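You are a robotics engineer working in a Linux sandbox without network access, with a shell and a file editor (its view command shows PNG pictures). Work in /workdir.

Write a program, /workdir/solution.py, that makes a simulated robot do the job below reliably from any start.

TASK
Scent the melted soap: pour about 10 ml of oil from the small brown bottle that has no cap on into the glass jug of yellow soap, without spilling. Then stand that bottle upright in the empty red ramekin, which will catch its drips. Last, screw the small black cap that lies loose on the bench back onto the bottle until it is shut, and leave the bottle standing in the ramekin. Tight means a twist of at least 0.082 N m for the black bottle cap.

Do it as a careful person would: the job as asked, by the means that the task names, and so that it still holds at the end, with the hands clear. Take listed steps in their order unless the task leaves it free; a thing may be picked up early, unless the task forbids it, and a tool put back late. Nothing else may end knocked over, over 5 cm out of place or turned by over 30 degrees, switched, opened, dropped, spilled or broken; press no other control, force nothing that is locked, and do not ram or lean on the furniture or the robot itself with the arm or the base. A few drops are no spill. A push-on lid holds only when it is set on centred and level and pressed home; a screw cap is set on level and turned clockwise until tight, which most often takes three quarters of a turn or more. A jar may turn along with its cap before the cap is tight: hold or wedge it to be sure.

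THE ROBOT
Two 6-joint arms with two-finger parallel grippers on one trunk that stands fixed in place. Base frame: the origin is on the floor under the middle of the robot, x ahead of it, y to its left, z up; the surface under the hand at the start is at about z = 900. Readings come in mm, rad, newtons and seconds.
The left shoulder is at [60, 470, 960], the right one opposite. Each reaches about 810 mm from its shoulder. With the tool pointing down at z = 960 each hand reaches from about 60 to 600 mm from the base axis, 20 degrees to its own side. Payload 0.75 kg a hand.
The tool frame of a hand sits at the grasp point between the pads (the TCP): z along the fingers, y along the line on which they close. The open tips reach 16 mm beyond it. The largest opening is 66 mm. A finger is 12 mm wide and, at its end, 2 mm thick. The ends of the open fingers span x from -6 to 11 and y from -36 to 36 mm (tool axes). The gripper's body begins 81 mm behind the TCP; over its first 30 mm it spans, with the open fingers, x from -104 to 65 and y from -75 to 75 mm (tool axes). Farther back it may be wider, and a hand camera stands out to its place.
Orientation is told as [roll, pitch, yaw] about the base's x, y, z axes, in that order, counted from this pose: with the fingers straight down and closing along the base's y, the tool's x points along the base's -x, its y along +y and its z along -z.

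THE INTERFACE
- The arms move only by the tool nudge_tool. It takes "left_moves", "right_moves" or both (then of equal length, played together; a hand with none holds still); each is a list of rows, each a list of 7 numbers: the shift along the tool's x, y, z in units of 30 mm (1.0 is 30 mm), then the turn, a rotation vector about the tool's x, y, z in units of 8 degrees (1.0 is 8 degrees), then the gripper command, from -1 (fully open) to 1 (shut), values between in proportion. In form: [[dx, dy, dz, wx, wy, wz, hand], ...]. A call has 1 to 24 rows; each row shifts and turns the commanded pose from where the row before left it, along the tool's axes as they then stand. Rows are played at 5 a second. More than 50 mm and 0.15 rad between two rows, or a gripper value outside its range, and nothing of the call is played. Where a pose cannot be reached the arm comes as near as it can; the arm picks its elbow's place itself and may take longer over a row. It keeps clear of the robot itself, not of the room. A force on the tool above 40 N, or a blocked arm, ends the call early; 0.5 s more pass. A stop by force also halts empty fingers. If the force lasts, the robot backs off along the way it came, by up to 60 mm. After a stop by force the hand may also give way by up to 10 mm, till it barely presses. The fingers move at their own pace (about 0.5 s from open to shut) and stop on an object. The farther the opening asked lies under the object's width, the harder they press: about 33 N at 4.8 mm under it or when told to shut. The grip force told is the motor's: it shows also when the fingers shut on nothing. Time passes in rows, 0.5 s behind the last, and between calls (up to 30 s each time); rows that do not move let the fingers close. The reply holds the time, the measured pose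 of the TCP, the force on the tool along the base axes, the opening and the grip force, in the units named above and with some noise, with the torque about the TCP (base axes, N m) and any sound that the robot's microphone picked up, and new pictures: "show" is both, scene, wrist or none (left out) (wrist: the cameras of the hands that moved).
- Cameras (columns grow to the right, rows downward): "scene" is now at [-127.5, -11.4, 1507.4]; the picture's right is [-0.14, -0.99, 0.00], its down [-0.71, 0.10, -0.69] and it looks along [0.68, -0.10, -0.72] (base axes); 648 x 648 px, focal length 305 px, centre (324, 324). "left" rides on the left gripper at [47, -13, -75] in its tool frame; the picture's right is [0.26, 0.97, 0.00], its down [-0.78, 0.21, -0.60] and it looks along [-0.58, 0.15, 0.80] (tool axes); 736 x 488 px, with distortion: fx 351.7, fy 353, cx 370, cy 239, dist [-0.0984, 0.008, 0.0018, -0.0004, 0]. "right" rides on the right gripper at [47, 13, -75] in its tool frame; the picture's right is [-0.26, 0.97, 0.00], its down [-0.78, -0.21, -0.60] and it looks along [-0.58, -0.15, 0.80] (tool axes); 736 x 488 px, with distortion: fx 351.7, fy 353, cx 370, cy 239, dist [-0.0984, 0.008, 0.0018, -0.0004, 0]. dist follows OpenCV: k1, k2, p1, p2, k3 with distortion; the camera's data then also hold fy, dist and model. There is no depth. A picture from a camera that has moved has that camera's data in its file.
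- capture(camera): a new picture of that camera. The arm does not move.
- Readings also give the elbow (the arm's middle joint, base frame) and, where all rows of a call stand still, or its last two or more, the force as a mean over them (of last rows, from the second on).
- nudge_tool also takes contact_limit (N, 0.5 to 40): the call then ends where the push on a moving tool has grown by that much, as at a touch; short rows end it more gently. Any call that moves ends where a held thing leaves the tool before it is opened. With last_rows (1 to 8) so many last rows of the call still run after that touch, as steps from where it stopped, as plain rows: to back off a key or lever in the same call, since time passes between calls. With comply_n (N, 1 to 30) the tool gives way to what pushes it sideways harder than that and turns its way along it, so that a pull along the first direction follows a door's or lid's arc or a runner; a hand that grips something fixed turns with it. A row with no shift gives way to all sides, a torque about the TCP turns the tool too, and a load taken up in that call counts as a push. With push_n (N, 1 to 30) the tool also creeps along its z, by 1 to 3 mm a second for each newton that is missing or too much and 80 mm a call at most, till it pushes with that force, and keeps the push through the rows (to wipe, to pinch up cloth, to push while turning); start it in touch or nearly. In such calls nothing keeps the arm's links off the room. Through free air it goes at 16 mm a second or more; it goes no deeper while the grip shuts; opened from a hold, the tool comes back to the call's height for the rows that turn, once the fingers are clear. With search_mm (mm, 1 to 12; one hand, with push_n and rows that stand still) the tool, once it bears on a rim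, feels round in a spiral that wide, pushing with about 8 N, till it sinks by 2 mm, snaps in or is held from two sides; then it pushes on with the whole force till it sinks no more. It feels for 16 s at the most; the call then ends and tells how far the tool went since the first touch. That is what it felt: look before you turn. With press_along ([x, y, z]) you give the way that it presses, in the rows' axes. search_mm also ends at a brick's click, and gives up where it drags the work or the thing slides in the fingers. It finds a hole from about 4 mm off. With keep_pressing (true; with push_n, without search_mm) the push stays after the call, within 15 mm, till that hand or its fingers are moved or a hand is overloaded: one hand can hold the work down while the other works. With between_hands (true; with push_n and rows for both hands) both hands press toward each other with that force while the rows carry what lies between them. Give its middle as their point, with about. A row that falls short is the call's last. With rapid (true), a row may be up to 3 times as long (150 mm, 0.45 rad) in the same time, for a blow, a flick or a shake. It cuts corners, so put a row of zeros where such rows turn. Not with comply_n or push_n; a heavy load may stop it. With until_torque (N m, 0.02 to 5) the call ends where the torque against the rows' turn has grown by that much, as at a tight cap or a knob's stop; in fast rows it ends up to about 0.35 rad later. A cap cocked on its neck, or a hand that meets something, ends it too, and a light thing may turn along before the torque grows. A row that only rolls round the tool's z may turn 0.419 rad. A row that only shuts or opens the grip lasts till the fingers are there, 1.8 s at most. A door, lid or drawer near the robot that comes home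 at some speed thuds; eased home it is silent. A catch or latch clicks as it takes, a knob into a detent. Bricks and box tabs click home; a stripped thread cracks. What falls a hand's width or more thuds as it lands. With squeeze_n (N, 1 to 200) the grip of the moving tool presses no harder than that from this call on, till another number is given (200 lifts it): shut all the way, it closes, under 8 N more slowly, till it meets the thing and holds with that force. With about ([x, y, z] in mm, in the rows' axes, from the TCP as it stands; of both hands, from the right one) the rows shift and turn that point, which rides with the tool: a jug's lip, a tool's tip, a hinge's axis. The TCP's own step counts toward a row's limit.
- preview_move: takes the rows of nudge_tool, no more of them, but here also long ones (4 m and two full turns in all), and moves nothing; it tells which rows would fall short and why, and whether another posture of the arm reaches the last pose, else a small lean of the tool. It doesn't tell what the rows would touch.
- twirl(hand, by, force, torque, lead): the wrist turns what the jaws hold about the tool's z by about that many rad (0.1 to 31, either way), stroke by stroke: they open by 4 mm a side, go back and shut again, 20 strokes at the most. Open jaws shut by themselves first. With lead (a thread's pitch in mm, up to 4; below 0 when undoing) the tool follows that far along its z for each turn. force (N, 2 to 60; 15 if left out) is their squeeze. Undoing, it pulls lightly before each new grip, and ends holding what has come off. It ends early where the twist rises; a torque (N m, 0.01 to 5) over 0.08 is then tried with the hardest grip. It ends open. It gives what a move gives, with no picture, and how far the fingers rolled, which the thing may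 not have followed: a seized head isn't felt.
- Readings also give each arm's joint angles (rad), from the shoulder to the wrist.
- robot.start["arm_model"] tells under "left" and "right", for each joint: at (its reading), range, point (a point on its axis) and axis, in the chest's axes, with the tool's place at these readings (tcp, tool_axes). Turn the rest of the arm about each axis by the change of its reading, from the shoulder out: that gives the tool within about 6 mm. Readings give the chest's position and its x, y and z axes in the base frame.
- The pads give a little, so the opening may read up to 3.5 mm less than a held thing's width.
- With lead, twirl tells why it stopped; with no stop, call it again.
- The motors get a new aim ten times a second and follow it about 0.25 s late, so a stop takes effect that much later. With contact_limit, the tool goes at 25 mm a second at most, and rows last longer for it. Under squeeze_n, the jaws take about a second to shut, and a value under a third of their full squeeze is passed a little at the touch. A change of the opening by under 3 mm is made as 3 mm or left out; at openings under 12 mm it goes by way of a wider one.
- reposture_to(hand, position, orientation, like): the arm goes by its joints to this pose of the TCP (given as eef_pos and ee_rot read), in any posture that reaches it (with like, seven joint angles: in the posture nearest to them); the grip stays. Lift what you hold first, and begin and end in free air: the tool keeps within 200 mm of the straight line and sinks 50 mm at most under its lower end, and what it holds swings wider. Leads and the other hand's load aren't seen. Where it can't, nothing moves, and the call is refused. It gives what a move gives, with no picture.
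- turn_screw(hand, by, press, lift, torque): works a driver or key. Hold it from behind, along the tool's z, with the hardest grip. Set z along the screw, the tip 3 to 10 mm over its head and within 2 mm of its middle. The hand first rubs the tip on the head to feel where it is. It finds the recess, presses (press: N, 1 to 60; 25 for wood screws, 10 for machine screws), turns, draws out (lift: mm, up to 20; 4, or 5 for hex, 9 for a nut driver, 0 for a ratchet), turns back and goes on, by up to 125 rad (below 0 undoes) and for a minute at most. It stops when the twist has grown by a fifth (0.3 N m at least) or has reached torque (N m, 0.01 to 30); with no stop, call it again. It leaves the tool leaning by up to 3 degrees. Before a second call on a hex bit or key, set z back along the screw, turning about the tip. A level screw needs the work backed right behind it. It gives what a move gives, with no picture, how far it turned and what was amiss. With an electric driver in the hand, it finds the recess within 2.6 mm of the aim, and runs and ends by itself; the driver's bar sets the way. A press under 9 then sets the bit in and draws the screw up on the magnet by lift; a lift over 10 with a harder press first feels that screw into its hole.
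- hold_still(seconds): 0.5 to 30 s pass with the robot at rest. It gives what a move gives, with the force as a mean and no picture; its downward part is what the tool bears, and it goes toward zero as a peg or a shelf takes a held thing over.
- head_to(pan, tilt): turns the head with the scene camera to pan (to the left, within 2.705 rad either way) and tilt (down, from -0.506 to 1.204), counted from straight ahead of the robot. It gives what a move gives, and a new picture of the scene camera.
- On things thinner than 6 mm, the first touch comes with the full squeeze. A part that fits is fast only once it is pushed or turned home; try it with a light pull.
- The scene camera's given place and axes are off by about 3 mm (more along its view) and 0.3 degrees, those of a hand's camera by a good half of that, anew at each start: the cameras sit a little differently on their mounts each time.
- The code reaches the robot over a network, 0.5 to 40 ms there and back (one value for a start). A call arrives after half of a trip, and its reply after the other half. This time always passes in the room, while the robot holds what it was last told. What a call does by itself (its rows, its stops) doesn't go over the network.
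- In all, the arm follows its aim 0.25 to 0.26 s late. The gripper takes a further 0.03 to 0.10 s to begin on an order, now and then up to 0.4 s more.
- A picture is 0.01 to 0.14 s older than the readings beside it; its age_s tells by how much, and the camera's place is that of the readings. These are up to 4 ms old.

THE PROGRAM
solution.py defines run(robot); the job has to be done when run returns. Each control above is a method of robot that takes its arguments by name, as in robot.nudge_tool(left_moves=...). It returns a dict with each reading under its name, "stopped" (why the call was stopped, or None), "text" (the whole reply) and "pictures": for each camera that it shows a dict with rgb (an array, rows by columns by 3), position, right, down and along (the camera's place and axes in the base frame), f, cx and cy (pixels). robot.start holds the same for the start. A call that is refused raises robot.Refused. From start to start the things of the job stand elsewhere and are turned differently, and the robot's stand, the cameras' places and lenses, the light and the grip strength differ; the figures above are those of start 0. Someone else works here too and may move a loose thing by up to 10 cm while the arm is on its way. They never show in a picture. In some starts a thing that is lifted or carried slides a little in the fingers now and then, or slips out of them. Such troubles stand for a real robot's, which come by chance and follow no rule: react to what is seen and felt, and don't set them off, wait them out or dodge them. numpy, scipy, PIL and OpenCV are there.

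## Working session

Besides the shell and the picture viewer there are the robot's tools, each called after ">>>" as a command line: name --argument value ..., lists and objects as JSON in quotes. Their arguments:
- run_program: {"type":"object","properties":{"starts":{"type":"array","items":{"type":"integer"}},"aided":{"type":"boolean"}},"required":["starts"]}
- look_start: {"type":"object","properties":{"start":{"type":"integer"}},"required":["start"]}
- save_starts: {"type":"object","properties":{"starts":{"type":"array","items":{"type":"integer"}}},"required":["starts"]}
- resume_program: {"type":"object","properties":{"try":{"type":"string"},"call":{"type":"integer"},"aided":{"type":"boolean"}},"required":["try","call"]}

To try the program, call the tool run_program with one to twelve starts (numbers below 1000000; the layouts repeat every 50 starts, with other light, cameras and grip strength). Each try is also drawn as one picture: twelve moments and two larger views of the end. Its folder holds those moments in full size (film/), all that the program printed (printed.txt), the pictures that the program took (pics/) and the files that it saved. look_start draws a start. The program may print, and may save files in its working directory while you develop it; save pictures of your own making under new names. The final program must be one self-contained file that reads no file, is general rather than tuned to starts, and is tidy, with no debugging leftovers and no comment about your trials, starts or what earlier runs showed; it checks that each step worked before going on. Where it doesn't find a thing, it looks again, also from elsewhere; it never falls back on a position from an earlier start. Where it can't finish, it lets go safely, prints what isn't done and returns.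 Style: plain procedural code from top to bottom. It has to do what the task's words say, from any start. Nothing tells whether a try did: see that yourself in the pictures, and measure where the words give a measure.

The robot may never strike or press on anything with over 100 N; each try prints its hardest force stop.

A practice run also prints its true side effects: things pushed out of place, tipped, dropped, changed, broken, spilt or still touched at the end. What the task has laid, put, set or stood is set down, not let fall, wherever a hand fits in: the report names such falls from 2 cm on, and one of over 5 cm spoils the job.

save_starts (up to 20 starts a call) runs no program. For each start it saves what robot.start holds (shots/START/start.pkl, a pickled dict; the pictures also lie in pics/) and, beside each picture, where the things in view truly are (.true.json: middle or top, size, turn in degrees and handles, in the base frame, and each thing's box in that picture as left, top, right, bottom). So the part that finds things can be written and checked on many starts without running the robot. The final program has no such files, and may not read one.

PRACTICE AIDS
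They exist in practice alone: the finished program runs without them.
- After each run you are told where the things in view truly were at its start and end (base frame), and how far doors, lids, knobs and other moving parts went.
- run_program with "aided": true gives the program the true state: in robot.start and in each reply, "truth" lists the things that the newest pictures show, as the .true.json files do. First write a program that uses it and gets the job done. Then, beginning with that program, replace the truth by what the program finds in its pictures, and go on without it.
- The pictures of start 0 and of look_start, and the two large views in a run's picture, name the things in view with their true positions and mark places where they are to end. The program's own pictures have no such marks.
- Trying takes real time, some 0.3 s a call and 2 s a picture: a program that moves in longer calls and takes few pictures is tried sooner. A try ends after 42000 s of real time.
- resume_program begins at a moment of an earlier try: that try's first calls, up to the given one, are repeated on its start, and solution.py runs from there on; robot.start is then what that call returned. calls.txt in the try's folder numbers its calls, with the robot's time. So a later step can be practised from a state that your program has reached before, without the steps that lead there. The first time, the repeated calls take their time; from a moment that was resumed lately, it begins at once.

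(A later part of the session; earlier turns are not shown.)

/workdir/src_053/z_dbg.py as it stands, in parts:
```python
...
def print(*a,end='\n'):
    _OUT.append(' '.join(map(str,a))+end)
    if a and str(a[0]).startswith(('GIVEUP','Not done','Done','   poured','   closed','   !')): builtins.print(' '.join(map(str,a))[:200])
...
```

```bash
cd /workdir; cat probe_empty.py; echo ------; cat probe_tilt.py; echo -----; cat ends.py; echo ----; cat fin.sh; ls runs | tail -30
```

```text
"""Pour oil into the soap, stand the bottle in the ramekin and screw its cap on.

Lengths are in mm and angles in degrees unless they are joint angles (rad).
"""
import re
import time

import cv2
import numpy as np
from scipy.spatial.transform import Rotation

UP = np.array([0.0, 0.0, 1.0])
BENCH = 900.0


class Miss(Exception):
    """A step has not worked this time; the text says why."""


class GiveUp(Exception):
    """The job cannot be carried on; the text says why."""


def unit(v):
    return v / np.linalg.norm(v, axis=-1, keepdims=True)


def apart(a, b):
    """Distance in the plane of the bench."""
    return float(np.hypot(a[0] - b[0], a[1] - b[1]))


def flat(v):
    return np.array([v[0], v[1], 0.0])


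def either_way(most, step):
    """Zero and the multiples of step on both sides of it."""
    return step * np.arange(-(most // step), most // step + 1)


# ---------------------------------------------------------------- seeing
# Every thing of the job is round. It is found by laying its outline on the picture.

def round_thing(profile, spans, rims, step, colour, contrast, floor=-9.0):
    """profile: (height, radius); spans: heights whose sides show well;
    rims: (height, radius, 1 top, -1 bottom or 0 a whole ring, 1 outer arc or -1 the arc across an opening);
    colour: weights of red, green and blue that make the thing stand out by about contrast;
    floor: whatever has less of that colour counts as the same background."""
    heights, radii = np.array(profile, float).T
    h = np.concatenate([np.linspace(a, b, int((b - a) / step) + 2) for a, b in spans])
    slope = (np.interp(h + 0.3, heights, radii) - np.interp(h - 0.3, heights, radii)) / 0.6
    return dict(side=np.c_[h, np.interp(h, heights, radii), slope], rims=rims, step=step,
                profile=profile, middle=(h.min() + h.max()) / 2,
                colour=np.array(colour, np.float32), contrast=contrast, floor=floor)


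DARK = (-1 / 3, -1 / 3, -1 / 3)
BOTTLE_PROFILE = [(0, 14.5), (2, 16.3), (49, 16.3), (52.3, 15.4), (62.5, 7.8), (78.6, 7.65)]
NECK_SPANS = [(54, 60.5), (66.5, 68.5), (76.5, 77.3)]
MOUTH = (78.5, 7.3, 1, 1)
BOTTLE = round_thing(BOTTLE_PROFILE, [(4, 48)] + NECK_SPANS, [(1, 15, -1, 1), MOUTH], 1.5, DARK, 0.3)
BOTTLE_TOP = round_thing(BOTTLE_PROFILE, [(44, 48)] + NECK_SPANS, [MOUTH], 0.6, DARK, 0.25)
NECK_FROM_BELOW = round_thing(BOTTLE_PROFILE[:-1] + [(62.6, 9.5), (66.4, 9.5)], [(54, 60.5), (63.3, 65.3)],
                              [MOUTH], 0.6, DARK, 0.25)
BOTTLE_FROM_ABOVE = round_thing(BOTTLE_PROFILE, [(51.5, 52)], [(51.5, 15.5, 0, 1)], 1.0, (1.1, -1.6, 0.35), 0.06)
CAP = round_thing([(0, 11), (16, 11)], [(1.5, 14)], [(0, 11, -1, 1), (15.8, 10.6, 1, 1)], 1.0, DARK, 0.4)
CAP_OPENING = round_thing([(0, 8.85), (1, 8.85)], [(0, 0.1)], [(0, 8.85, 0, 1)], 0.6, DARK, 0.12, -0.24)
RAMEKIN = round_thing([(0, 42.8), (35, 43.7), (37, 44.6), (46, 44.6)], [(5, 33), (38, 43)],
                      [(2, 42.4, -1, 1), (46.4, 42.3, 1, -1)], 2.5, (1, -1, 0), 0.15)
RAMEKIN_RIM = round_thing(RAMEKIN["profile"], [(43, 43.5)], [(45, 44.6, 1, 1)], 2.0, (1, -2, 1), 0.1)
JUG = round_thing([(0, 58), (109, 75)], [(30, 104)], [(26, 62, -1, 1), (107, 75, 1, 1)], 4.0,
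                  (-0.42, -0.42, 1.08), 0.08)


def capped_bottle(proud):
    """The bottle with its cap standing that much higher than a shut one."""
    profile = BOTTLE_PROFILE[:-1] + [(66 + proud, 7.8), (66.3 + proud, 11), (82.3 + proud, 11)]
    spans = [(44, 48), (54, 60.5), (68 + proud, 80 + proud)]
    return round_thing(profile, spans, [(82.1 + proud, 10.6, 1, 1)], 1.0, DARK, 0.3)


def project(camera, points):
    """Pixels of points given in the base frame."""
    axes = np.array([camera["right"], camera["down"], camera["along"]], float)
    q = (np.asarray(points, float) - camera["position"]) @ axes.T
    depth = np.maximum(q[..., 2], 1.0)
    x, y = np.clip(q[..., 0] / depth, -1.7, 1.7), np.clip(q[..., 1] / depth, -1.7, 1.7)
    if "dist" in camera:
        k1, k2, p1, p2, k3 = camera["dist"]
        s = x * x + y * y
        gain = 1 + s * (k1 + s * (k2 + s * k3))
        x, y = (x * gain + 2 * p1 * x * y + p2 * (s + 2 * x * x),
                y * gain + 2 * p2 * x * y + p1 * (s + 2 * y * y))
    return np.stack([camera["f"] * x + camera["cx"], camera.get("fy", camera["f"]) * y + camera["cy"]], -1) - 0.5


def sample(camera, image, points):
    """Values of a one-channel image where the points show; NaN outside it."""
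    pixels = project(camera, points).astype(np.float32)
    row = pixels.reshape(-1, 2)
    grid = np.r_[row, np.zeros((512 - len(row) % 512, 2), np.float32)].reshape(-1, 512, 2)
    values = cv2.remap(image, grid, None, cv2.INTER_LINEAR, borderValue=np.nan)
    return values.ravel()[:len(row)].reshape(pixels.shape[:-1])


def tint(camera, thing):
    """How much of the thing's colour each pixel has, whatever the light; NaN where the view is blocked."""
    rgb = cv2.GaussianBlur(camera["rgb"].astype(np.float32), (0, 0), 0.7)
    light = np.float32(np.percentile(rgb[::4, ::4].mean(-1), 80))
    image = np.maximum(rgb @ thing["colour"] / light, thing["floor"])
    if "blocked" in camera:
        image[camera["blocked"] > 0] = np.nan
    return image


def block(camera, points):
    """Marks the part of the picture that the hull of these points covers as not to be used."""
    mask = camera.setdefault("blocked", np.zeros(camera["rgb"].shape[:2], np.uint8))
    hull = cv2.convexHull(project(camera, points).astype(np.int32))
    cv2.fillConvexPoly(mask, hull, 1)
    cv2.polylines(mask, [hull], True, 1, 5)


def outline(camera, thing, foot, axis):
    """Points of the thing's outline as this camera sees it, with their outward normals."""
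    offset = camera["position"] - foot
    eye = offset @ axis
    distance = np.linalg.norm(offset - eye * axis)
    near = (offset - eye * axis) / distance
    across = np.cross(axis, near)
    h, r, slope = thing["side"].T
    cos = (r - slope * (h - eye)) / distance
    h, r, slope, cos = (v[np.abs(cos) < 0.8, None] for v in (h, r, slope, cos))
    points, normals = [], []
    for sign in (-1, 1):
        out = cos * near + sign * np.sqrt(1 - cos * cos) * across
        points.append(foot + h * axis + r * out)
        normals.append(unit(out - slope * axis))
    for h, r, end, arc in thing["rims"]:
        angle = np.arange(0, 2 * np.pi, thing["step"] / r)[:, None]
        shows = (np.cos(angle[:, 0]) - r / distance) * np.sign((h - eye) * end) * arc > 0.25
        out = (np.cos(angle) * near + np.sin(angle) * across)[shows | (end == 0)]
        rim = foot + h * axis + r * out
        normal = unit(np.cross(np.cross(axis, out), rim - camera["position"]))
        points.append(rim)
        normals.append(normal * np.sign(np.sum(normal * (arc * out + end * axis), 1))[:, None])
    return np.concatenate(points), np.concatenate(normals)


def best_shift(camera, image, thing, foot, axis, shifts, gap):
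    """The shifted place at which the outline parts the thing's colour from the rest best."""
    points, normals = outline(camera, thing, foot, axis)
    every = max(1, len(points) // 70)
    points, normals = points[::every] + shifts[:, None], gap * normals[::every]
    step = sample(camera, image, points - normals) - sample(camera, image, points + normals)
    seen = np.maximum(np.isfinite(step).sum(1), max(0.6 * len(normals), 20))
    score = np.nansum(np.clip(step / thing["contrast"], -1, 1), 1) / seen
    return foot + shifts[score.argmax()], float(score.max())


def fit_edges(camera, image, thing, foot, axis, free_tilt, free_height=30.0):
    """Draws the outline onto the nearest edges. Gives foot, axis and the share of it that fits."""
    middle = foot + axis * thing["middle"]
    middle0, axis0 = middle, axis
    prior = 1 / np.array([30, 30, free_height] + [np.radians(free_tilt)] * 3)
    pixel = np.linalg.norm(middle - camera["position"]) / camera["f"]
    for reach in (3, 2, 1.5, 1, 1):
        points, normals = outline(camera, thing, middle - axis * thing["middle"], axis)
        reach = max(reach * thing["step"] ** 0.5, 2.5 * pixel)
        t = np.arange(-reach - 2 * pixel, reach + 2 * pixel, pixel / 2)
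        values = sample(camera, image, points[:, None] + t[:, None] * normals[:, None])
        drop, t = values[:, :-6] - values[:, 6:], t[3:-3]
        seen = np.isfinite(drop).all(1)
        drop = np.nan_to_num(drop)
        at, row = np.clip(drop.argmax(1), 1, len(t) - 2), np.arange(len(points))
        before, peak, after = drop[row, at - 1], drop[row, at], drop[row, at + 1]
        edge = t[at] + pixel / 4 * np.clip((before - after) / np.minimum(before - 2 * peak + after, -1e-6), -2, 2)
        found = seen & (peak > thing["contrast"] / 3)
        design = np.c_[normals, np.cross(points - middle, normals)]
        pull = np.r_[middle0 - middle, np.cross(axis, axis0)]
        change = np.zeros(6)
        for scale in (reach / 2, reach / 4, pixel):
            weight = found / (1 + ((edge - design @ change) / max(scale, pixel)) ** 2) / (3 * pixel)
            change = np.linalg.lstsq(np.r_[design * weight[:, None], np.diag(prior)],
                                     np.r_[edge * weight, pull * prior], rcond=None)[0]
        middle, axis = middle + change[:3], unit(axis + np.cross(change[3:], axis))
    fits = found & (np.abs(edge - design @ change) < max(0.4 * thing["step"], 0.5, 1.2 * pixel))
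    return middle - axis * thing["middle"], axis, fits.sum() / max(seen.sum(), 0.5 * len(points), 1)


def find_near(camera, thing, foot, axis=UP, side=10.0, depth=10.0, free_tilt=4.0):
    """The thing within side of the line of sight to where it is expected, and depth along it."""
    image = tint(camera, thing)
    sight = unit(foot + axis * thing["middle"] - camera["position"])
    right = unit(np.cross(sight, camera["down"]))
    step = max(2.0, thing["step"])
    grid = np.meshgrid(either_way(side, step), either_way(side, step), either_way(depth, 8.0))
    shifts = np.stack(grid, -1).reshape(-1, 3) @ np.array([right, np.cross(sight, right), sight])
    middle, places = foot + axis * thing["middle"], []
    for lean in either_way(1.25 * free_tilt, 5.0):
        leaning = Rotation.from_rotvec(lean * sight, degrees=True).apply(axis)
        places.append(best_shift(camera, image, thing, middle - leaning * thing["middle"], leaning, shifts,
                                 0.75 * step) + (leaning, abs(lean)))
    foot, score, axis, _ = max(places, key=lambda place: place[1] - 0.01 * place[3])
    foot, axis, share = fit_edges(camera, image, thing, foot, axis, free_tilt)
    return dict(foot=foot, axis=axis, score=score, share=share)


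def find_on_bench(camera, thing, middle=(550.0, -60.0), half=(270.0, 480.0)):
    """The place on this part of the bench that looks most like the thing, as score and foot."""
    image = tint(camera, thing)
    tile = np.arange(-28.0, 29.0, 4.0)
    shifts = np.stack(np.meshgrid(tile, tile, [0.0]), -1).reshape(-1, 3)
    gap = 1.2 * (np.linalg.norm(camera["position"] - [500, 0, BENCH]) / camera["f"])
    xs, ys = (middle[k] + np.arange(-half[k], half[k] + 1, 60.0) for k in (0, 1))
    foot, score = max((best_shift(camera, image, thing, np.array([x, y, BENCH]), UP, shifts, gap)
                       for x in xs for y in ys), key=lambda place: place[1])
    return score, fit_edges(camera, image, thing, foot, UP, 0.01, 0.01)[0]


# ---------------------------------------------------------------- moving
# A pose is [x, y, z, tilt, roll, lean]. The tool always faces away from its own shoulder, which
# keeps the wrist from flipping: tilt raises the fingers from straight down toward level, lean
# swings them to the left and roll turns the tool about them.

SHOULDER = {"left": np.array([60.0, 470.0, 960.0]), "right": np.array([60.0, -470.0, 960.0])}
UPPER_ARM, FOREARM, HAND = 306.0, 300.0, 200.0
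STRETCH, FULL_STRETCH = 570.0, 590.0
FINGERS_DOWN = np.diag([-1.0, 1.0, -1.0])
WIDEST = 66.0

state = {}
arms = {}


def outward(hand, point):
    return unit(flat(point[:3] - SHOULDER[hand]))


def bearing(hand, point):
    out = outward(hand, point)
    return np.degrees(np.arctan2(out[1], out[0]))


def tool_axes(hand, pose):
    facing = Rotation.from_euler("ZYX", [bearing(hand, pose), -pose[3], pose[5]], degrees=True)
    return facing.as_matrix() @ FINGERS_DOWN @ Rotation.from_euler("z", pose[4], degrees=True).as_matrix()


def reading(hand, name):
    return state["readings"][hand + "_" + name]


def tool_frame(hand):
    axes = Rotation.from_euler("xyz", reading(hand, "ee_rot")).as_matrix() @ FINGERS_DOWN
    return np.array(reading(hand, "eef_pos"), float), axes


def measured(hand):
    point, axes = tool_frame(hand)
    local = Rotation.from_euler("z", -bearing(hand, point), degrees=True).as_matrix() @ axes @ FINGERS_DOWN
    tilt, lean, roll = Rotation.from_matrix(local).as_euler("YXZ", degrees=True)
    return np.r_[point, -tilt, -roll, lean]


def wrist(hand, point, tilt):
    """The wrist's distance out from the shoulder and height above it."""
    tilt = np.radians(tilt)
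    return apart(point, SHOULDER[hand]) - HAND * np.sin(tilt), point[2] - SHOULDER[hand][2] + HAND * np.cos(tilt)


def in_reach(hand, point, tilt, stretch=STRETCH):
    return np.hypot(*wrist(hand, point, tilt)) <= stretch


def least_tilt(hand, point, lowest, highest):
    """The steepest tool within these tilts that reaches the point, or None."""
    return next((tilt for tilt in np.arange(lowest, highest + 0.5) if in_reach(hand, point, tilt)), None)


def joints(hand, pose):
    """Waist, shoulder, elbow and wrist angle for a pose."""
    out, up = wrist(hand, pose, pose[3])
    span, line = min(np.hypot(out, up), UPPER_ARM + FOREARM - 1), np.arctan2(out, up)
    upper = line - np.arccos((UPPER_ARM ** 2 + span ** 2 - FOREARM ** 2) / (2 * UPPER_ARM * span))
    fore = line + np.arccos((FOREARM ** 2 + span ** 2 - UPPER_ARM ** 2) / (2 * FOREARM * span))
    return np.array([np.radians(bearing(hand, pose)), upper, fore - upper, np.pi - np.radians(pose[3]) - fore])


def with_joints(hand, pose, angles):
    links = np.cumsum(angles[1:])
    out, up = np.array([np.sin(links), np.cos(links)]) @ [UPPER_ARM, FOREARM, HAND]
    point = SHOULDER[hand] + [out * np.cos(angles[0]), out * np.sin(angles[0]), up]
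    return np.r_[point, 180 - np.degrees(links[2]), pose[4:]]


def joint_lag(hand, pose, way):
    """How far each joint comes to rest short of its command after moving that way (+1 or -1)."""
    load = (apart(pose, SHOULDER[hand]) - 150 * np.sin(np.radians(pose[3])) - 500) / 100
    sag = np.array([0, -19 - 7 * load, 0.5, -4])
    friction = np.array([2.8, 20 + 4 * load, 7, 4])
    return (sag + way * friction) / 1000


def take_readings(reply):
    state.update(readings=reply, scene=reply["pictures"].get("scene"))
    return reply


def resync(hand):
    """Takes the command to be where an unloaded arm would have it."""
    arm, pose = arms[hand], measured(hand)
    arm["bias"] = np.zeros(4)
    arm["sent"] = with_joints(hand, pose, joints(hand, pose) + joint_lag(hand, pose, arm["way"]))
< truncated lines 316-969 >
... ramekin is not where it was seen")
    place = glance("ramekin")
    set_gap(hand, 19)
    for back, height, side in ((50, 42, 20), (14, 21, 10), (7, -1, None)):
        note_slant(hand, seen, 0.8)
        rim = seen["foot"] + RAMEKIN_TOP * seen["axis"]
        wall = rim + RAMEKIN_WALL * pinch_side(hand, rim + RAMEKIN_WALL * pinch_side(hand, rim))
        go(hand, wall - back * outward(hand, wall) + height * UP, *level(hand, tilt), step=12, free=height > 0)
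        if side:
            settle(hand, 3, 2)
            seen = need(sight(hand, RAMEKIN, seen["foot"], side), "the ramekin was lost from sight")
    need(measured(hand)[2] < rim[2] + 11, "a finger came down on the ramekin's rim")
    arms[hand]["offset"] = rim - RAMEKIN_TOP * UP - place
    need(1.5 < set_gap(hand, 0) < 11, "the fingers did not shut on the ramekin's wall")
    return rim


def slide_ramekin(hand, goal):
    """Slides the ramekin over the bench to the goal. The fingers then open just a little, to spare the bottle."""
    place = locate("ramekin")
    if apart(place, goal) < 20:
        return
    tilt = max(least_tilt(hand, spot + 50 * UP, 54, 65) or 65 for spot in (place, goal))
    middle = pinch_ramekin(hand, place, tilt)
    place = state["places"]["ramekin"]
    state.setdefault("home", place)
    pinch = wall = measured(hand)[:3]
    for _ in range(3):
        turned = Rotation.from_euler("z", bearing(hand, wall) - bearing(hand, pinch), degrees=True)
        wall = middle + goal - place + turned.apply(pinch - middle)
    go(hand, wall, step=12, free=False)
    lower(hand, 15)
    relax(hand)
    set_gap(hand, 13.5)
    withdraw(hand)
    need(apart(locate("ramekin"), goal) < 20, "the ramekin did not come along")


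def bring_ramekin(hand):
    """Slides the ramekin to where both hands can work on the bottle, unless it stands there."""
    place = locate("ramekin")
    if not 440 < apart(place, SHOULDER["right"]) < 508 or apart(place, SHOULDER["left"]) > 730:
        locate("loose cap")
        persist(slide_ramekin, hand, free_spot("right", 483, 51, "ramekin"))


# ---------------------------------------------------------------- the cap

THREAD_PITCH = 2.6
LIP_ROUNDING = 1.6
TIGHT = 0.16


def pick_up_cap(hand, place, tilt):
    """Grips the cap by its upper half and lifts it."""
    foot, out = place + arms[hand]["offset"], outward(hand, place)
    back, up = -np.sin(np.radians(tilt)) * out, np.cos(np.radians(tilt))
    set_gap(hand, 46)
    go(hand, foot + 70 * (back + up * UP) + 70 * UP - 30 * out, max(tilt, 10), 0, 0)
    go(hand, foot + 65 * (back + up * UP) + 10 * UP - 10 * out, *level(hand, tilt))
    seen = need(sight(hand, CAP, foot, 44, 24, least=0.7), "the cap is not where it was seen")
    place = glance("loose cap")
    for distance, side in ((36, 16), (22, 8), (12, 4)):
        point = seen["foot"] + (10 + distance * up) * seen["axis"] + distance * back
        go(hand, point, *level(hand, tilt), step=distance / 2.4)
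        if distance < 20:
            settle(hand)
            relax(hand)
        seen = need(sight(hand, CAP, seen["foot"], side), "the cap was lost from sight")
        if distance > 20:
            note_slant(hand, seen)
    arms[hand]["offset"] = seen["foot"] + 22 * flat(seen["axis"]) - place
    del state["places"]["loose cap"]
    lift(hand, CAP, seen, CAP_GAP)


def fetch_cap(hand):
    """Moves the cap nearer if fingers that point straight down do not reach it."""
    if not arms[hand]["holds"]:
        place = locate("loose cap")
        if apart(place, SHOULDER[hand]) < 535:
            return
        pick_up_cap(hand, place, least_tilt(hand, place + 25 * UP, 25, 55) or 55)
    put_down(hand, free_spot(hand, 460, 28, "loose cap") + arms[hand]["offset"])


def steady_bottle(hand, place):
    """Grips the bottle just over the ramekin's rim, with the hand nearly level. Gives its pose in the tool."""
    out = outward(hand, place)
    foot = place + arms[hand]["offset"] + RAMEKIN_FLOOR * UP
    set_gap(hand, 54)
    go(hand, foot - 120 * out + 150 * UP, *level(hand, 55))
    go(hand, foot - 90 * out + 90 * UP)
    seen = need(sight(hand, BOTTLE_TOP, foot, 36, 24, least=0.6), "the bottle is not seen standing in the ramekin")
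    for back, height, tilt, thing, side in ((60, 68, 70, BOTTLE_TOP, 28), (27, 58, 80, BOTTLE_TOP, 16),
                                            (9, 53, 80, NECK_FROM_BELOW, 8)):
        note_slant(hand, seen)
        go(hand, seen["foot"] + height * seen["axis"] - back * out, *level(hand, tilt), step=12)
        seen = need(sight(hand, thing, seen["foot"], side, least=0.55), "the bottle was lost from sight")
    trim(hand, seen["foot"] + 51.5 * seen["axis"] - back * out - measured(hand)[:3], 3)
    need(abs(set_gap(hand, 0) - BOTTLE_GAP) < 2.5, "the fingers did not shut on the standing bottle")
    seen = sight(hand, NECK_FROM_BELOW, seen["foot"], 12, 8, seen["axis"], least=0.6)
    return in_tool(hand, need(seen, "the bottle's neck is not seen"))


def bring_cap(hand, place, roll):
    """Brings the carried cap over the bottle's mouth by the hand's own camera."""
    foot = place + arms[hand]["offset"] + RAMEKIN_FLOOR * UP
    go(hand, SHOULDER[hand] + 450 * outward(hand, measured(hand)) + 100 * UP, roll=roll, turn=7.5)
    go(hand, foot + 146 * UP - 8 * tool_frame(hand)[1][:, 0])
    need(firm_grip(hand), "the cap slipped out of the fingers")
    arms[hand]["holds"] = sight_held(hand, CAP, arms[hand]["holds"]) or arms[hand]["holds"]
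    for gap, side in ((28, 36), (15, 8)):
        seen = need(sight(hand, BOTTLE_FROM_ABOVE, foot, side, 0.7 * side, least=0.5, free_tilt=0.5),
                    "the bottle is not seen from above")
        foot = seen["foot"]
        shift(hand, foot + (BOTTLE_HEIGHT + gap) * seen["axis"] - carried_foot(hand), step=10)


def sight_mouth(hand, holder, held):
    """The holder's camera sees the bottle's mouth and the opening of the cap over it. Gives where that puts
    the mouth in the readings of the cap's hand, and the line of sight, along which that is less sure."""
    for _ in range(3):
        camera, bottle = hand_picture(holder), in_base(holder, held)
        block_round(camera, bottle, 8.3, 60, BOTTLE_HEIGHT)
        line = unit(mouth_of(bottle) - camera["position"])
        mouth = mouth_of(bottle) + LIP_ROUNDING * (line - bottle["axis"])
        seen = sight(holder, CAP_OPENING, mouth + 12 * UP, 14, 24, bottle["axis"], camera, 0.9, 3)
        if seen:
            straighten = Rotation.from_rotvec(np.cross(plumb(holder, mouth), UP))
            return carried_foot(hand) + straighten.apply(mouth - seen["foot"]), straighten.apply(line)
        sink(hand, -6)
    raise Miss("the cap's opening is not seen over the neck")


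def set_cap_on(hand, holder, bottle):
    """Centres the cap over the neck and lets it sink on. Where it meets the rim instead,
    the height of that touch tells how far along the line of sight the mouth lies."""
    farther, roll = 0.0, arms[hand]["sent"][4]
    for along, across in ((0, 0), (0, 0), (1.5, 0), (-1.5, 0), (0, 1.2), (0, -1.2), (3, 0)):
        for _ in range(3):
            mouth, line = sight_mouth(hand, holder, bottle)
            mouth = mouth + farther * line
            miss = mouth + along * flat(line) + across * np.cross(UP, line) - carried_foot(hand)
            miss = flat(miss) + 0.07 * miss[2] * outward(hand, mouth)
            trim(hand, 0.9 * miss)
            if np.linalg.norm(miss) < 1.2:
                break
        need(lower(hand, carried_foot(hand)[2] - mouth[2] + 15), "the cap went past the neck")
        height = carried_foot(hand)[2] - mouth[2]
        if height > -3:
            farther += height / line[2]
            mouth = mouth + height / line[2] * line
            sink(hand, 5)
            trim(hand, flat(mouth - carried_foot(hand)), 1)
            roll_to(hand, roll + 30)
        if carried_foot(hand)[2] < mouth[2] - 3:
            return
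        sink(hand, -13)
        roll_to(hand, roll)
    raise Miss("the cap does not sink onto the neck")


def steady_twist(hand):
    """The twist as a mean of several readings."""
    twists = [twist(hand)]
    for _ in range(3):
        wait(0.5)
        twists.append(twist(hand))
    return np.mean(twists)


def regrip_cap(hand, point, roll):
    """Lets go of the cap on the neck, turns back and grips it again with the tool at that point."""
    for deeper in (0, 2, 3):
        set_gap(hand, 31)
        roll_to(hand, roll)
        hover_at(hand, point[2] - 4.5 - deeper / 2, point[2] + 1.5 - deeper)
        if apart(point, measured(hand)) > 1.2:
            trim(hand, flat(point - measured(hand)[:3]), 3)
        if measured(hand)[2] < point[2] + 3 and abs(set_gap(hand, 0) - CAP_GAP) < 2:
            return
    raise GiveUp("the fingers lost the cap on the neck")


def turn_cap(hand, roll):
    """Turns the cap to that roll; False if the fingers came off it."""
    try:
        roll_to(hand, roll)
    except Miss:
        return False
    return reading(hand, "finger_gap") > CAP_GAP - 2


def screw_down(hand, middle, holder, bottle):
    """Turns the cap clockwise, in quarter turns about the middle roll, till the twist has grown by TIGHT
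    and the holder's camera sees the cap down on the neck."""
    relax(hand)
    sink(hand, 6)
    roll, seat, turned, free = arms[hand]["sent"][4], measured(hand)[:3], 0.0, []
    arms[hand]["holds"] = None
    while turned < 900:
        if roll > middle + 40:
            if turned < 60:
                sink(hand, 0.1)
            roll = middle - 45
            regrip_cap(hand, seat - THREAD_PITCH * min(turned, 450) / 360 * UP, roll)
        step = 5 if len(free) > 3 and twist(hand) > np.median(free) + 0.05 else 15
        roll, turned = roll + step, turned + step
        if not turn_cap(hand, roll):
            roll = middle + 45
        elif len(free) > 3 and twist(hand) > np.median(free) + TIGHT - 0.04:
            firm = steady_twist(hand)
            if firm > np.median(free) + TIGHT:
                roll_to(hand, roll - 1)
                set_gap(hand, 31)
                roll_to(hand, middle)
                if cap_height(holder, bottle) < 1.5 or turned > 360:
                    return
                roll = middle + 45
        else:
            free.append(twist(hand))
    raise GiveUp("the cap does not come tight")


def cap_height(holder, bottle):
    """How much higher than a shut one the cap stands, as the holder's camera sees it."""
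    camera, bottle = hand_picture(holder), in_base(holder, bottle)
    heights = np.arange(-2.0, 8.0)
    shares = [find_near(camera, capped_bottle(proud), bottle["foot"], bottle["axis"], 6, 6)["share"]
              for proud in heights]
    return heights[np.argmax(shares)]


def cap_bottle(hand, holder, slider):
    """Screws the cap on while the holder steadies the bottle."""
    persist(fetch_cap, hand)
    bring_ramekin(slider)
    place = locate("ramekin")
    bottle = steady_bottle(holder, place)
    cap = locate("loose cap")
    need(apart(cap, SHOULDER[hand]) < 545, "the cap is out of reach")
    pick_up_cap(hand, cap, 0)
    roll = bearing(hand, place) - bearing(holder, place)
    bring_cap(hand, place, roll)
    set_cap_on(hand, holder, bottle)
    screw_down(hand, roll, holder, bottle)
    withdraw(hand)
    withdraw(holder)


# ---------------------------------------------------------------- the job

def let_go():
    """Sets down whatever is still carried and takes both hands away."""
    try:
        clear_hands()
        for hand in arms:
            if arms[hand]["holds"]:
                let_down(hand)
    except (Miss, state["robot"].Refused) as trouble:
        print("The hands are not clear:", trouble)


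def run(robot):
    begin(robot)
    to_do = ["pouring the oil", "standing the bottle in the ramekin", "screwing the cap on",
             "leaving the ramekin in its place with the bottle upright"]
    try:
        park("right")
        park("left")
        glance("loose cap")
        slider = "left" if apart(locate("ramekin"), SHOULDER["left"]) < 725 else "right"
        persist(pour)
        to_do.pop(0)
        persist(stand_bottle, slider)
        to_do.pop(0)
        persist(cap_bottle, "right", "left", slider)
        to_do.pop(0)
        if "home" in state:
            persist(slide_ramekin, slider, state["home"])
        need(stands_in_ramekin(capped_bottle(0)), "the shut bottle is not seen standing in the ramekin")
        print("Done: the soap is scented and the shut bottle stands in the ramekin.")
    except (GiveUp, Miss, robot.Refused) as trouble:
        let_go()
        print("Not done: " + "; ".join(to_do) + ". Reason: " + str(trouble))


def run(robot):
    begin(robot)
    hand = next(h for h in arms if abs(reading(h, "finger_gap") - 31) < 3)
    arms[hand]["grip"] = 1.0
    resync(hand)
    roll_to(hand, 0)
    shift(hand, 30 * UP)
    go(hand, on_arc(hand, 420, 15 if hand == "right" else 3) + 190 * UP, 70, 0, 0)
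    go(hand, None, 90)
    roll_to(hand, 50 if hand == "right" else -50)
    shift(hand, -60 * UP)
    go(hand, roll=160 if hand == "right" else -160)
    wait(30); wait(15)
    print("emptied", measured(hand).round(), reading(hand, "finger_gap"))
------
def run(robot):
    r = robot.capture(camera="right")
    print([t for t in r["truth"] if "oil bottle" in t["name"]])
-----
import sys,glob,json,cv2,numpy as np,re
run=sys.argv[1]; tiles=[]
for d in sorted(glob.glob(f'runs/{run}_*')):
    s=d.split('start')[1]
    ev=sorted((int(f.split('/')[-1].split('_')[0]),f.split('_')[-1][:-4],f) for f in glob.glob(d+'/pics/*.png'))
    seq=''.join(e[1][0] for e in ev[3:]); print(s,re.sub(r'(.)\1{3,}',lambda m:f"{m[1]}{len(m[0])} ",seq))
    # picture after the longest stretch with no picture = cap check
    gaps=[(ev[i+1][0]-ev[i][0],i+1) for i in range(len(ev)-1)]; f=ev[max(gaps)[1]][2]
    im=cv2.imread(f)[20:300,200:480]; im=(255*(im/255.)**.6).astype(np.uint8); cv2.putText(im,s,(5,20),0,.7,(0,0,255),2); tiles.append(im)
while len(tiles)%4: tiles.append(tiles[0]*0)
cv2.imwrite('ends.png',np.vstack([np.hstack(tiles[i:i+4]) for i in range(0,len(tiles),4)]))
----
#!/bin/bash
# final build: the sources without their development lines
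cd /workdir; cat src/a_see.py src/b_move.py src/c_job.py | grep -vE "^\s*(print\('   |T\(\)|keep\()" > ${1:-solution.py}
python -m py_compile ${1:-solution.py}; python -m pyflakes ${1:-solution.py} 2>/dev/null; awk 'length>120{print FILENAME": "FNR" long"}' ${1:-solution.py}; wc -l ${1:-solution.py}; grep -n "print(" ${1:-solution.py}
080_start177
080_start178
080_start179
080_start180
080_start181
080_start182
080_start183
081_start183
082_start174
083_start175
084_start176
085_start177
086_start178
087_start179
088_start180
089_start181
090_start182
091_start183
092_start174
093_start174
094_start184
094_start185
094_start186
094_start187
094_start188
094_start189
094_start190
094_start191
094_start192
094_start193
```

View /workdir/runs/094_start193/film.png

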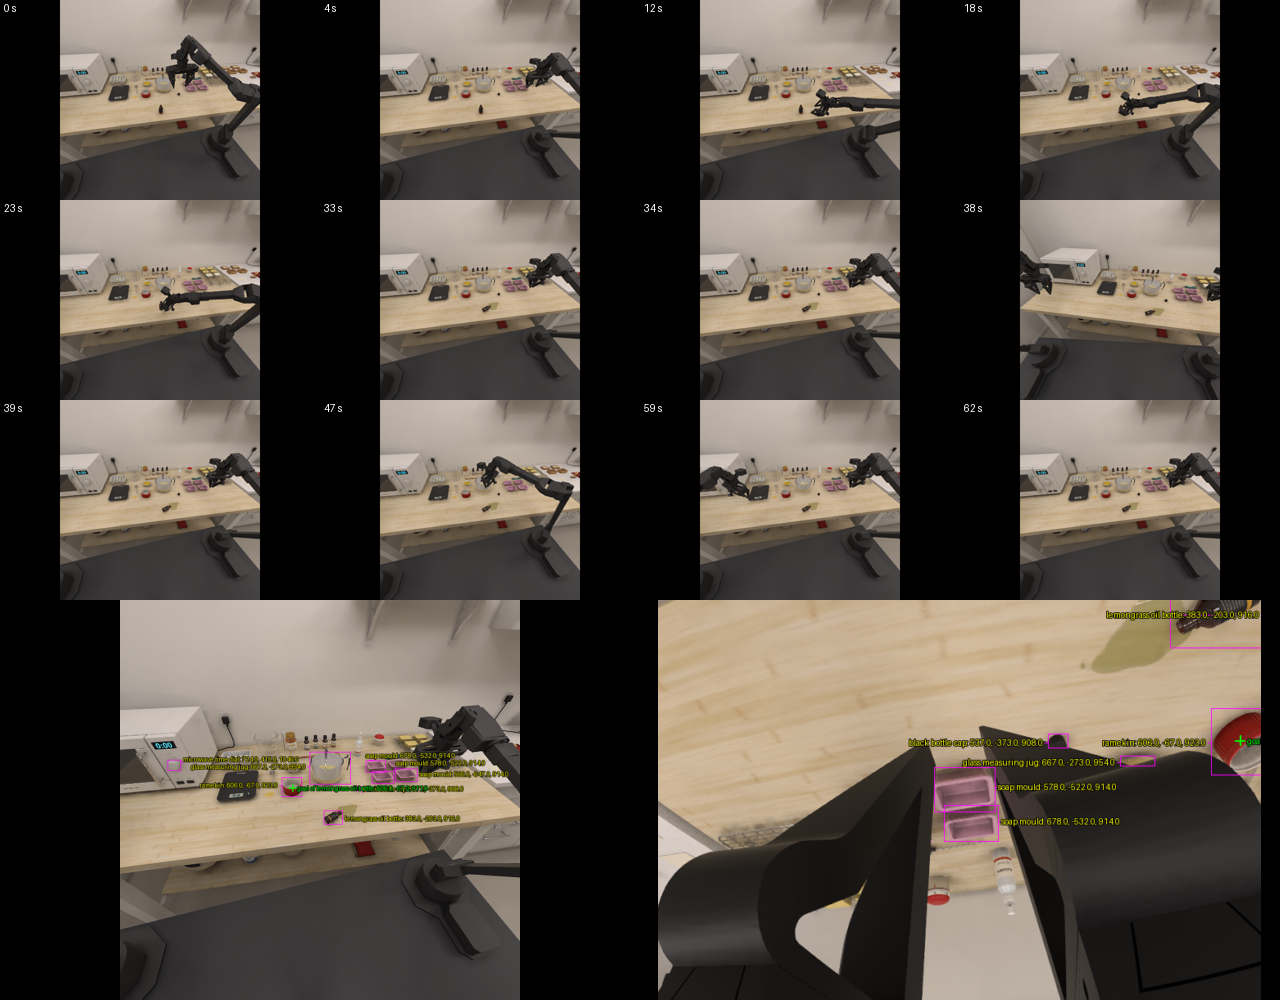

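```bash
cd /workdir; ls runs/094_start193/pics runs/094_start193/film; python ends.py 094
```

```text
runs/094_start193/film:
00_0s.png
01_4s.png
02_12s.png
03_18s.png
04_23s.png
05_33s.png
06_34s.png
07_38s.png
08_39s.png
09_47s.png
10_59s.png
11_62s.png

runs/094_start193/pics:
000_left.json
000_left.png
000_right.json
000_right.png
000_scene.json
000_scene.png
002_scene.json
002_scene.png
007_right.json
007_right.png
008_scene.json
008_scene.png
010_right.json
010_right.png
012_right.json
012_right.png
017_right.json
017_right.png
020_right.json
020_right.png
029_scene.json
029_scene.png
030_scene.json
030_scene.png
031_scene.json
031_scene.png
032_scene.json
032_scene.png
033_scene.json
033_scene.png
035_right.json
035_right.png
039_right.json
039_right.png
043_left.json
043_left.png
047_left.json
047_left.png
184 rsr6 sr76 sslsllsrrrsrsr4 sl5 srsr7 lllslslls
185 rsr6 sr76 sslsllsrrrsrsr4 sl5 srsr7 lllslslls
186 rsr6 sr70 srrrslsllslsllsl5 srsr7 lllslslls
187 rsr6 sr64 srrrsrsr4 slsllsl5 srsr7 lllslslls
188 slsl6 sl76 slllsrsr4 slsllsl5 srsr7 lllslslls
189 srsr4 srsr6 sr82 sslsllsrrrsrsr4 sl5 srsr7 lllslslls
190 rsr6 sr70 sslsllsrrrsrsr4 sl5 srsr7 llslslls
191 rsr6 sr64 sslsllsrrrsrsr4 sl5 srsr7 l5 slsllslslls
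192 rsr6 sr82 sslsllsrrrsrsr4 sl5 srsr7 lllslslls
193 srsr4 s5 rrll
```

```bash
cd /workdir; cat > probe_text.py <<'E'
def run(robot):
    print(robot.start["text"])
E
cp probe_text.py solution.py; grep -n "stop\|force" runs/094_start191/calls.txt | head; cat runs/094_start191/printed.txt; tail -150 runs/094_start191/calls.txt | awk '{printf "%s:%s:%s ", $1,$2,substr($4,1,4)}'; python - <<'E'
import cv2,numpy as np
d='/workdir/runs/094_start193/'
a=[cv2.imread(d+'pics/'+f) for f in ('017_right.png','020_right.png')]
b=[cv2.resize(cv2.imread(d+'film/'+f),(736,736))[200:560] for f in ('04_23s.png','05_33s.png')]
cv2.imwrite('/workdir/v193.png',np.vstack([np.hstack(a),np.hstack(b)]))
E
```

```text
Done: the soap is scented and the shut bottle stands in the ramekin.
214:197.4:nudg 215:197.4:capt 216:198.3:nudg 217:199.2:nudg 218:199.2:capt 219:200.2:nudg 220:201.1:nudg 221:202.0:nudg 222:202.9:nudg 223:203.8:nudg 224:204.7:nudg 225:205.6:nudg 226:206.5:nudg 227:208.1:nudg 228:209.0:nudg 229:210.5:nudg 230:210.5:capt 231:211.4:nudg 232:211.4:capt 233:212.4:nudg 234:213.3:nudg 235:214.2:nudg 236:215.1:nudg 237:216.0:nudg 238:216.9:nudg 239:217.8:nudg 240:218.7:nudg 241:219.7:nudg 242:220.8:nudg 243:221.9:nudg 244:223.0:nudg 245:223.9:nudg 246:225.0:nudg 247:227.9:nudg 248:229.2:nudg 249:230.3:nudg 250:231.5:nudg 251:232.6:nudg 252:233.7:nudg 253:234.8:nudg 254:235.9:nudg 255:237.2:nudg 256:240.1:nudg 257:241.0:nudg 258:241.9:nudg 259:242.9:nudg 260:244.2:nudg 261:245.3:nudg 262:246.4:nudg 263:247.5:nudg 264:248.6:nudg 265:249.7:nudg 266:250.8:nudg 267:252.2:nudg 268:255.1:nudg 269:256.0:nudg 270:256.9:nudg 271:258.2:nudg 272:259.3:nudg 273:260.4:nudg 274:261.6:nudg 275:262.7:nudg 276:263.8:nudg 277:264.9:nudg 278:266.0:nudg 279:268.9:nudg 280:269.8:nudg 281:270.7:nudg 282:271.6:nudg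 283:273.0:nudg 284:274.1:nudg 285:275.2:nudg 286:276.3:nudg 287:277.4:nudg 288:278.5:nudg 289:279.6:nudg 290:280.9:nudg 291:283.9:nudg 292:285.4:nudg 293:286.5:nudg 294:287.6:nudg 295:288.5:nudg 296:289.5:hold 297:290.5:hold 298:291.5:hold 299:292.4:nudg 300:293.4:hold 301:294.4:hold 302:295.4:hold 303:296.3:nudg 304:297.3:hold 305:298.3:hold 306:299.3:hold 307:300.2:nudg 308:301.6:nudg 309:302.5:nudg 310:302.5:capt 311:304.1:nudg 312:305.4:nudg 313:310.8:nudg 314:312.1:nudg 315:313.0:nudg 316:314.3:nudg 317:316.1:nudg 318:317.8:nudg 319:322.5:nudg 320:322.5:capt 321:323.9:nudg 322:328.8:nudg 323:330.1:nudg 324:330.1:capt 325:330.6:capt 326:332.0:nudg 327:334.1:nudg 328:334.1:capt 329:335.9:nudg 330:335.9:capt 331:337.2:nudg 332:338.5:nudg 333:342.0:nudg 334:344.3:nudg 335:345.6:nudg 336:346.6:hold 337:347.5:nudg 338:348.6:nudg 339:350.3:nudg 340:352.0:nudg 341:356.4:nudg 342:356.4:capt 343:357.9:nudg 344:362.1:nudg 345:363.4:nudg 346:363.4:capt 347:363.8:capt 348:365.2:nudg 349:367.3:nudg 350:367.3:capt 351:368.9:nudg 352:368.9:capt 353:370.2:nudg 354:371.5:nudg 355:374.4:nudg 356:375.4:nudg 357:376.3:nudg 358:377.2:nudg 359:378.3:nudg 360:380.0:nudg 361:381.9:nudg 362:385.2:nudg 363:385.2:capt 
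```

>>> resume_program --try "094_start193" --call 20

```text
start 193: the program ran to its end; ended at 25 s after 0 calls; force stops 0; side effects: lemongrass oil tipped; spilled 11 ml or g; something was spilt; picture: runs/095_start193/film.png
truly, at the start (base frame, mm): lemongrass oil bottle middle [365.0, -149.0, 939.0], turned 128.0 degrees; glass measuring jug middle [667.0, -273.0, 954.0], turned 101.0 degrees; ramekin middle [606.0, -67.0, 923.0], turned 67.0 degrees; black bottle cap middle [537.0, -373.0, 908.0], turned -95.0 degrees; microwave time dial middle [724.0, 415.0, 1046.0], turned to 0.0 degrees (shut 0.0, open 330.0)
truly, at the end (base frame, mm): lemongrass oil bottle middle [383.0, -203.0, 916.0], turned -155.0 degrees; glass measuring jug middle [667.0, -273.0, 954.0], turned 101.0 degrees; ramekin middle [606.0, -67.0, 923.0], turned 67.0 degrees; black bottle cap middle [537.0, -373.0, 908.0], turned -95.0 degrees; stirring spoon middle [699.0, -258.0, 965.0], turned 163.0 degrees; kitchen scale tare button middle [609.0, 133.0, 919.0], slid to -0.0 (shut 0.0, open 2.0); microwave time dial middle [724.0, 415.0, 1046.0], turned to 0.0 degrees (shut 0.0, open 330.0); small dish middle [776.0, -101.0, 916.0], turned -95.0 degrees
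truly, parts that move: microwave time dial turns from 0 (shut) to 330 (open) degrees: 0 at the start, 0 to 0 on the way, 0 at the end; kitchen scale tare button slides from 0 (shut) to 2 (open) mm: -0 at the start, -0 to -0 on the way, -0 at the end
clock: 25.0
left_eef_pos: [300.0, 470.5, 1157.8]
left_ee_rot: [-0.002, 0.007, 0.0]
left_force: [-0.9, -2.1, -1.6]
left_wrist_torque: [0.09, -0.32, 0.06]
left_finger_gap: 66.0
left_grip_force: 0.0
left_joint angles: [-0.003, -0.339, 0.0, 1.588, 0.002, 1.901, -0.003]
left_elbow: [17.0, 469.8, 1262.9]
right_eef_pos: [364.2, -157.7, 1070.5]
right_ee_rot: [0.018, -0.8, 0.778]
right_force: [1.1, 3.0, 1.6]
right_wrist_torque: [-0.15, -0.03, 0.03]
right_finger_gap: 0.0
right_grip_force: 19.6
right_joint angles: [0.796, -0.202, 0.0, 1.96, 0.01, 0.585, 0.002]
right_elbow: [58.8, -470.9, 1266.2]
right joints allow a turn about the tool's z of: [2.967, -2.967]
chest position: [-0.0, 0.1, 959.8]
chest axes: [[1.0, 0.0, 0.0], [0.0, 1.0, 0.0], [0.0, 0.0, 1.0]]
head pan, tilt: [-0.246, 0.756]
stopped in row 5 (right hand): the held thing left the tool; the commanded pose is now the measured one
```

View /workdir/v193.png

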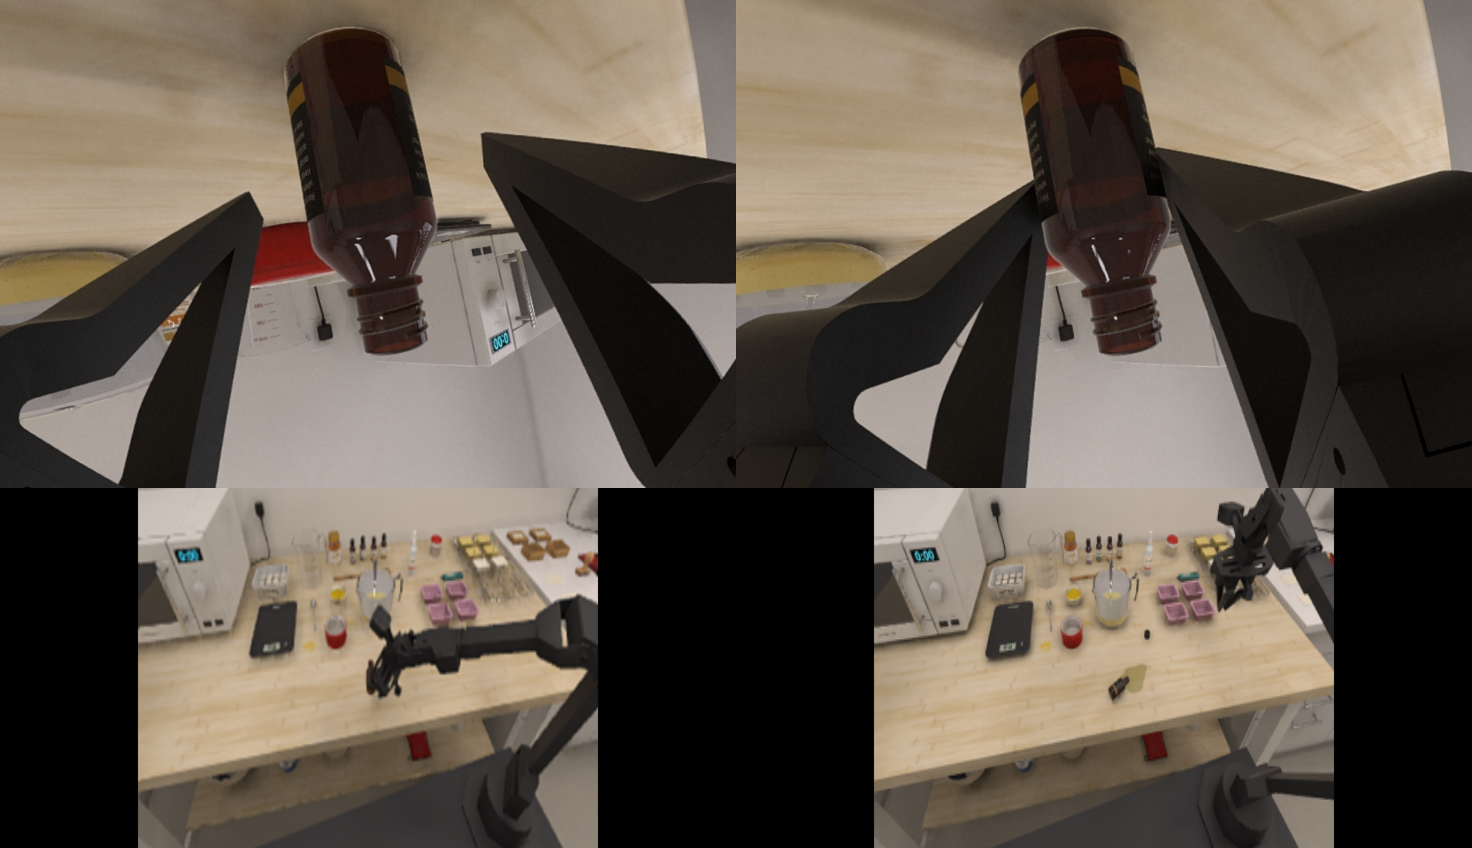

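```bash
cd /workdir; python - <<'E'
import glob
for d in sorted(glob.glob('runs/094_*')):
    L=[l.split() for l in open(d+'/calls.txt')]
    for i in range(1,len(L)):
        if L[i][3]=='hold_still' and float(L[i][1])-float(L[i-1][1])>7.5:
            print(d,[(l[0],l[3][:4]) for l in L[i:i+4]])
    for i in range(len(L)-6):
        if all(l[3]=='capture' for l in L[i:i+6]):
            print('   first group',[(l[0],l[3][:4]) for l in L[i-3:i+1]]); break
E
```

```text
runs/094_start184 [('115', 'hold'), ('116', 'nudg'), ('117', 'hold'), ('118', 'nudg')]
   first group [('23', 'capt'), ('24', 'capt'), ('25', 'nudg'), ('26', 'capt')]
runs/094_start185 [('116', 'hold'), ('117', 'nudg'), ('118', 'hold'), ('119', 'nudg')]
   first group [('24', 'capt'), ('25', 'capt'), ('26', 'nudg'), ('27', 'capt')]
runs/094_start186 [('109', 'hold'), ('110', 'nudg'), ('111', 'hold'), ('112', 'nudg')]
   first group [('24', 'capt'), ('25', 'capt'), ('26', 'nudg'), ('27', 'capt')]
runs/094_start187 [('100', 'hold'), ('101', 'nudg'), ('102', 'hold'), ('103', 'nudg')]
   first group [('22', 'capt'), ('23', 'capt'), ('24', 'nudg'), ('25', 'capt')]
runs/094_start188 [('116', 'hold'), ('117', 'nudg'), ('118', 'hold'), ('119', 'nudg')]
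   first group [('24', 'capt'), ('25', 'capt'), ('26', 'nudg'), ('27', 'capt')]
runs/094_start189 [('147', 'hold'), ('148', 'nudg'), ('149', 'hold'), ('150', 'nudg')]
   first group [('48', 'capt'), ('49', 'capt'), ('50', 'nudg'), ('51', 'capt')]
runs/094_start190 [('107', 'hold'), ('108', 'nudg'), ('109', 'hold'), ('110', 'nudg')]
   first group [('22', 'capt'), ('23', 'capt'), ('24', 'nudg'), ('25', 'capt')]
runs/094_start191 [('100', 'hold'), ('101', 'nudg'), ('102', 'hold'), ('103', 'nudg')]
   first group [('22', 'capt'), ('23', 'capt'), ('24', 'nudg'), ('25', 'capt')]
runs/094_start192 [('122', 'hold'), ('123', 'nudg'), ('124', 'hold'), ('125', 'nudg')]
   first group [('23', 'capt'), ('24', 'capt'), ('25', 'nudg'), ('26', 'capt')]
```

>>> resume_program --try "094_start191" --call 335

```text
start 191: the program ran to its end; ended at 346 s after 0 calls; force stops 1, the hardest at 40 N; side effects: ramekin was pushed out of place; ramekin is still touched; picture: runs/096_start191/film.png
truly, at the start (base frame, mm): lemongrass oil bottle middle [351.0, 37.0, 939.0], turned -160.0 degrees; glass measuring jug middle [638.0, -61.0, 954.0], turned 109.0 degrees; ramekin middle [396.0, 231.0, 923.0], turned 30.0 degrees; kitchen scale tare button middle [525.0, 333.0, 919.0], slid to -0.0 (shut 0.0, open 2.0); microwave time dial middle [600.0, 628.0, 1046.0], turned to 0.0 degrees (shut 0.0, open 330.0); soap mould middle [589.0, -445.0, 914.0], turned -88.0 degrees; microwave start button middle [610.0, 607.0, 946.0], slid to -0.0 (shut 0.0, open 2.0); kitchen scale middle [608.0, 392.0, 909.0], turned -88.0 degrees; soap mould middle [584.0, -320.0, 914.0], turned -88.0 degrees; microwave stop button middle [609.0, 651.0, 946.0], slid to -0.0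 (shut 0.0, open 2.0); black bottle cap middle [523.0, -177.0, 908.0], turned -88.0 degrees
truly, at the end (base frame, mm): lemongrass oil bottle middle [392.0, 110.0, 948.0], turned -155.0 degrees; glass measuring jug middle [638.0, -61.0, 954.0], turned 109.0 degrees; ramekin middle [389.0, 109.0, 923.0], turned 22.0 degrees; black bottle cap middle [392.0, 110.0, 982.0], turned 101.0 degrees; kitchen scale tare button middle [525.0, 333.0, 919.0], slid to -0.0 (shut 0.0, open 2.0); stirring spoon middle [668.0, -41.0, 965.0], turned 170.0 degrees; teaspoon middle [655.0, 234.0, 907.0], turned 7.0 degrees; small dish middle [722.0, 125.0, 916.0], turned -88.0 degrees; soap mould middle [589.0, -445.0, 914.0], turned -88.0 degrees; kitchen scale middle [608.0, 392.0, 909.0], turned -88.0 degrees; soap mould middle [584.0, -320.0, 914.0], turned -88.0 degrees
truly, parts that move: kitchen scale tare button slides from 0 (shut) to 2 (open) mm: -0 at the start, -0 to -0 on the way, -0 at the end; microwave time dial turns from 0 (shut) to 330 (open) degrees: 0 at the start, 0 to 0 on the way, 0 at the end; microwave start button slides from 0 (shut) to 2 (open) mm: -0 at the start, -0 to -0 on the way, -0 at the end; microwave stop button slides from 0 (shut) to 2 (open) mm: -0 at the start, -0 to -0 on the way, -0 at the end; spray button slides from 0 (shut) to 6 (open) mm: -0 at the start, -0 to -0 on the way, -0 at the end; on key of the thermometer slides from 0 (shut) to 2 (open) mm: -0 at the start, -0 to -0 on the way, -0 at the end
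clock: 345.6
left_eef_pos: [348.6, 79.1, 951.8]
left_ee_rot: [0.129, -0.93, -1.093]
left_force: [2.6, -3.7, 2.3]
left_wrist_torque: [0.3, 0.31, -0.05]
left_finger_gap: 5.2
left_grip_force: 30.9
left_joint angles: [0.937, 0.093, 0.0, 2.133, 0.182, -0.021, -0.276]
left_elbow: [111.9, 400.2, 1252.7]
right_eef_pos: [299.2, -469.6, 1149.8]
right_ee_rot: [0.0, -0.258, -0.005]
right_force: [3.5, 0.3, 4.9]
right_wrist_torque: [0.01, 0.43, 0.0]
right_finger_gap: 31.4
right_grip_force: 0.0
right_joint angles: [0.005, -0.518, 0.0, 1.775, -0.003, 1.628, 0.009]
right_elbow: [-36.9, -470.8, 1250.1]
left joints allow a turn about the tool's z of: [3.316, -3.84]
chest position: [-0.1, -0.0, 959.9]
chest axes: [[1.0, 0.0, 0.0], [0.0, 1.0, 0.0], [0.0, 0.0, 1.0]]
head pan, tilt: [0.182, 0.768]
stops so far: 1, the hardest at 40 N
stopped in row 3 (left hand): the force on the tool passed its limit at 40 N (the readings are from after the stop); the commanded pose is now the measured one
```

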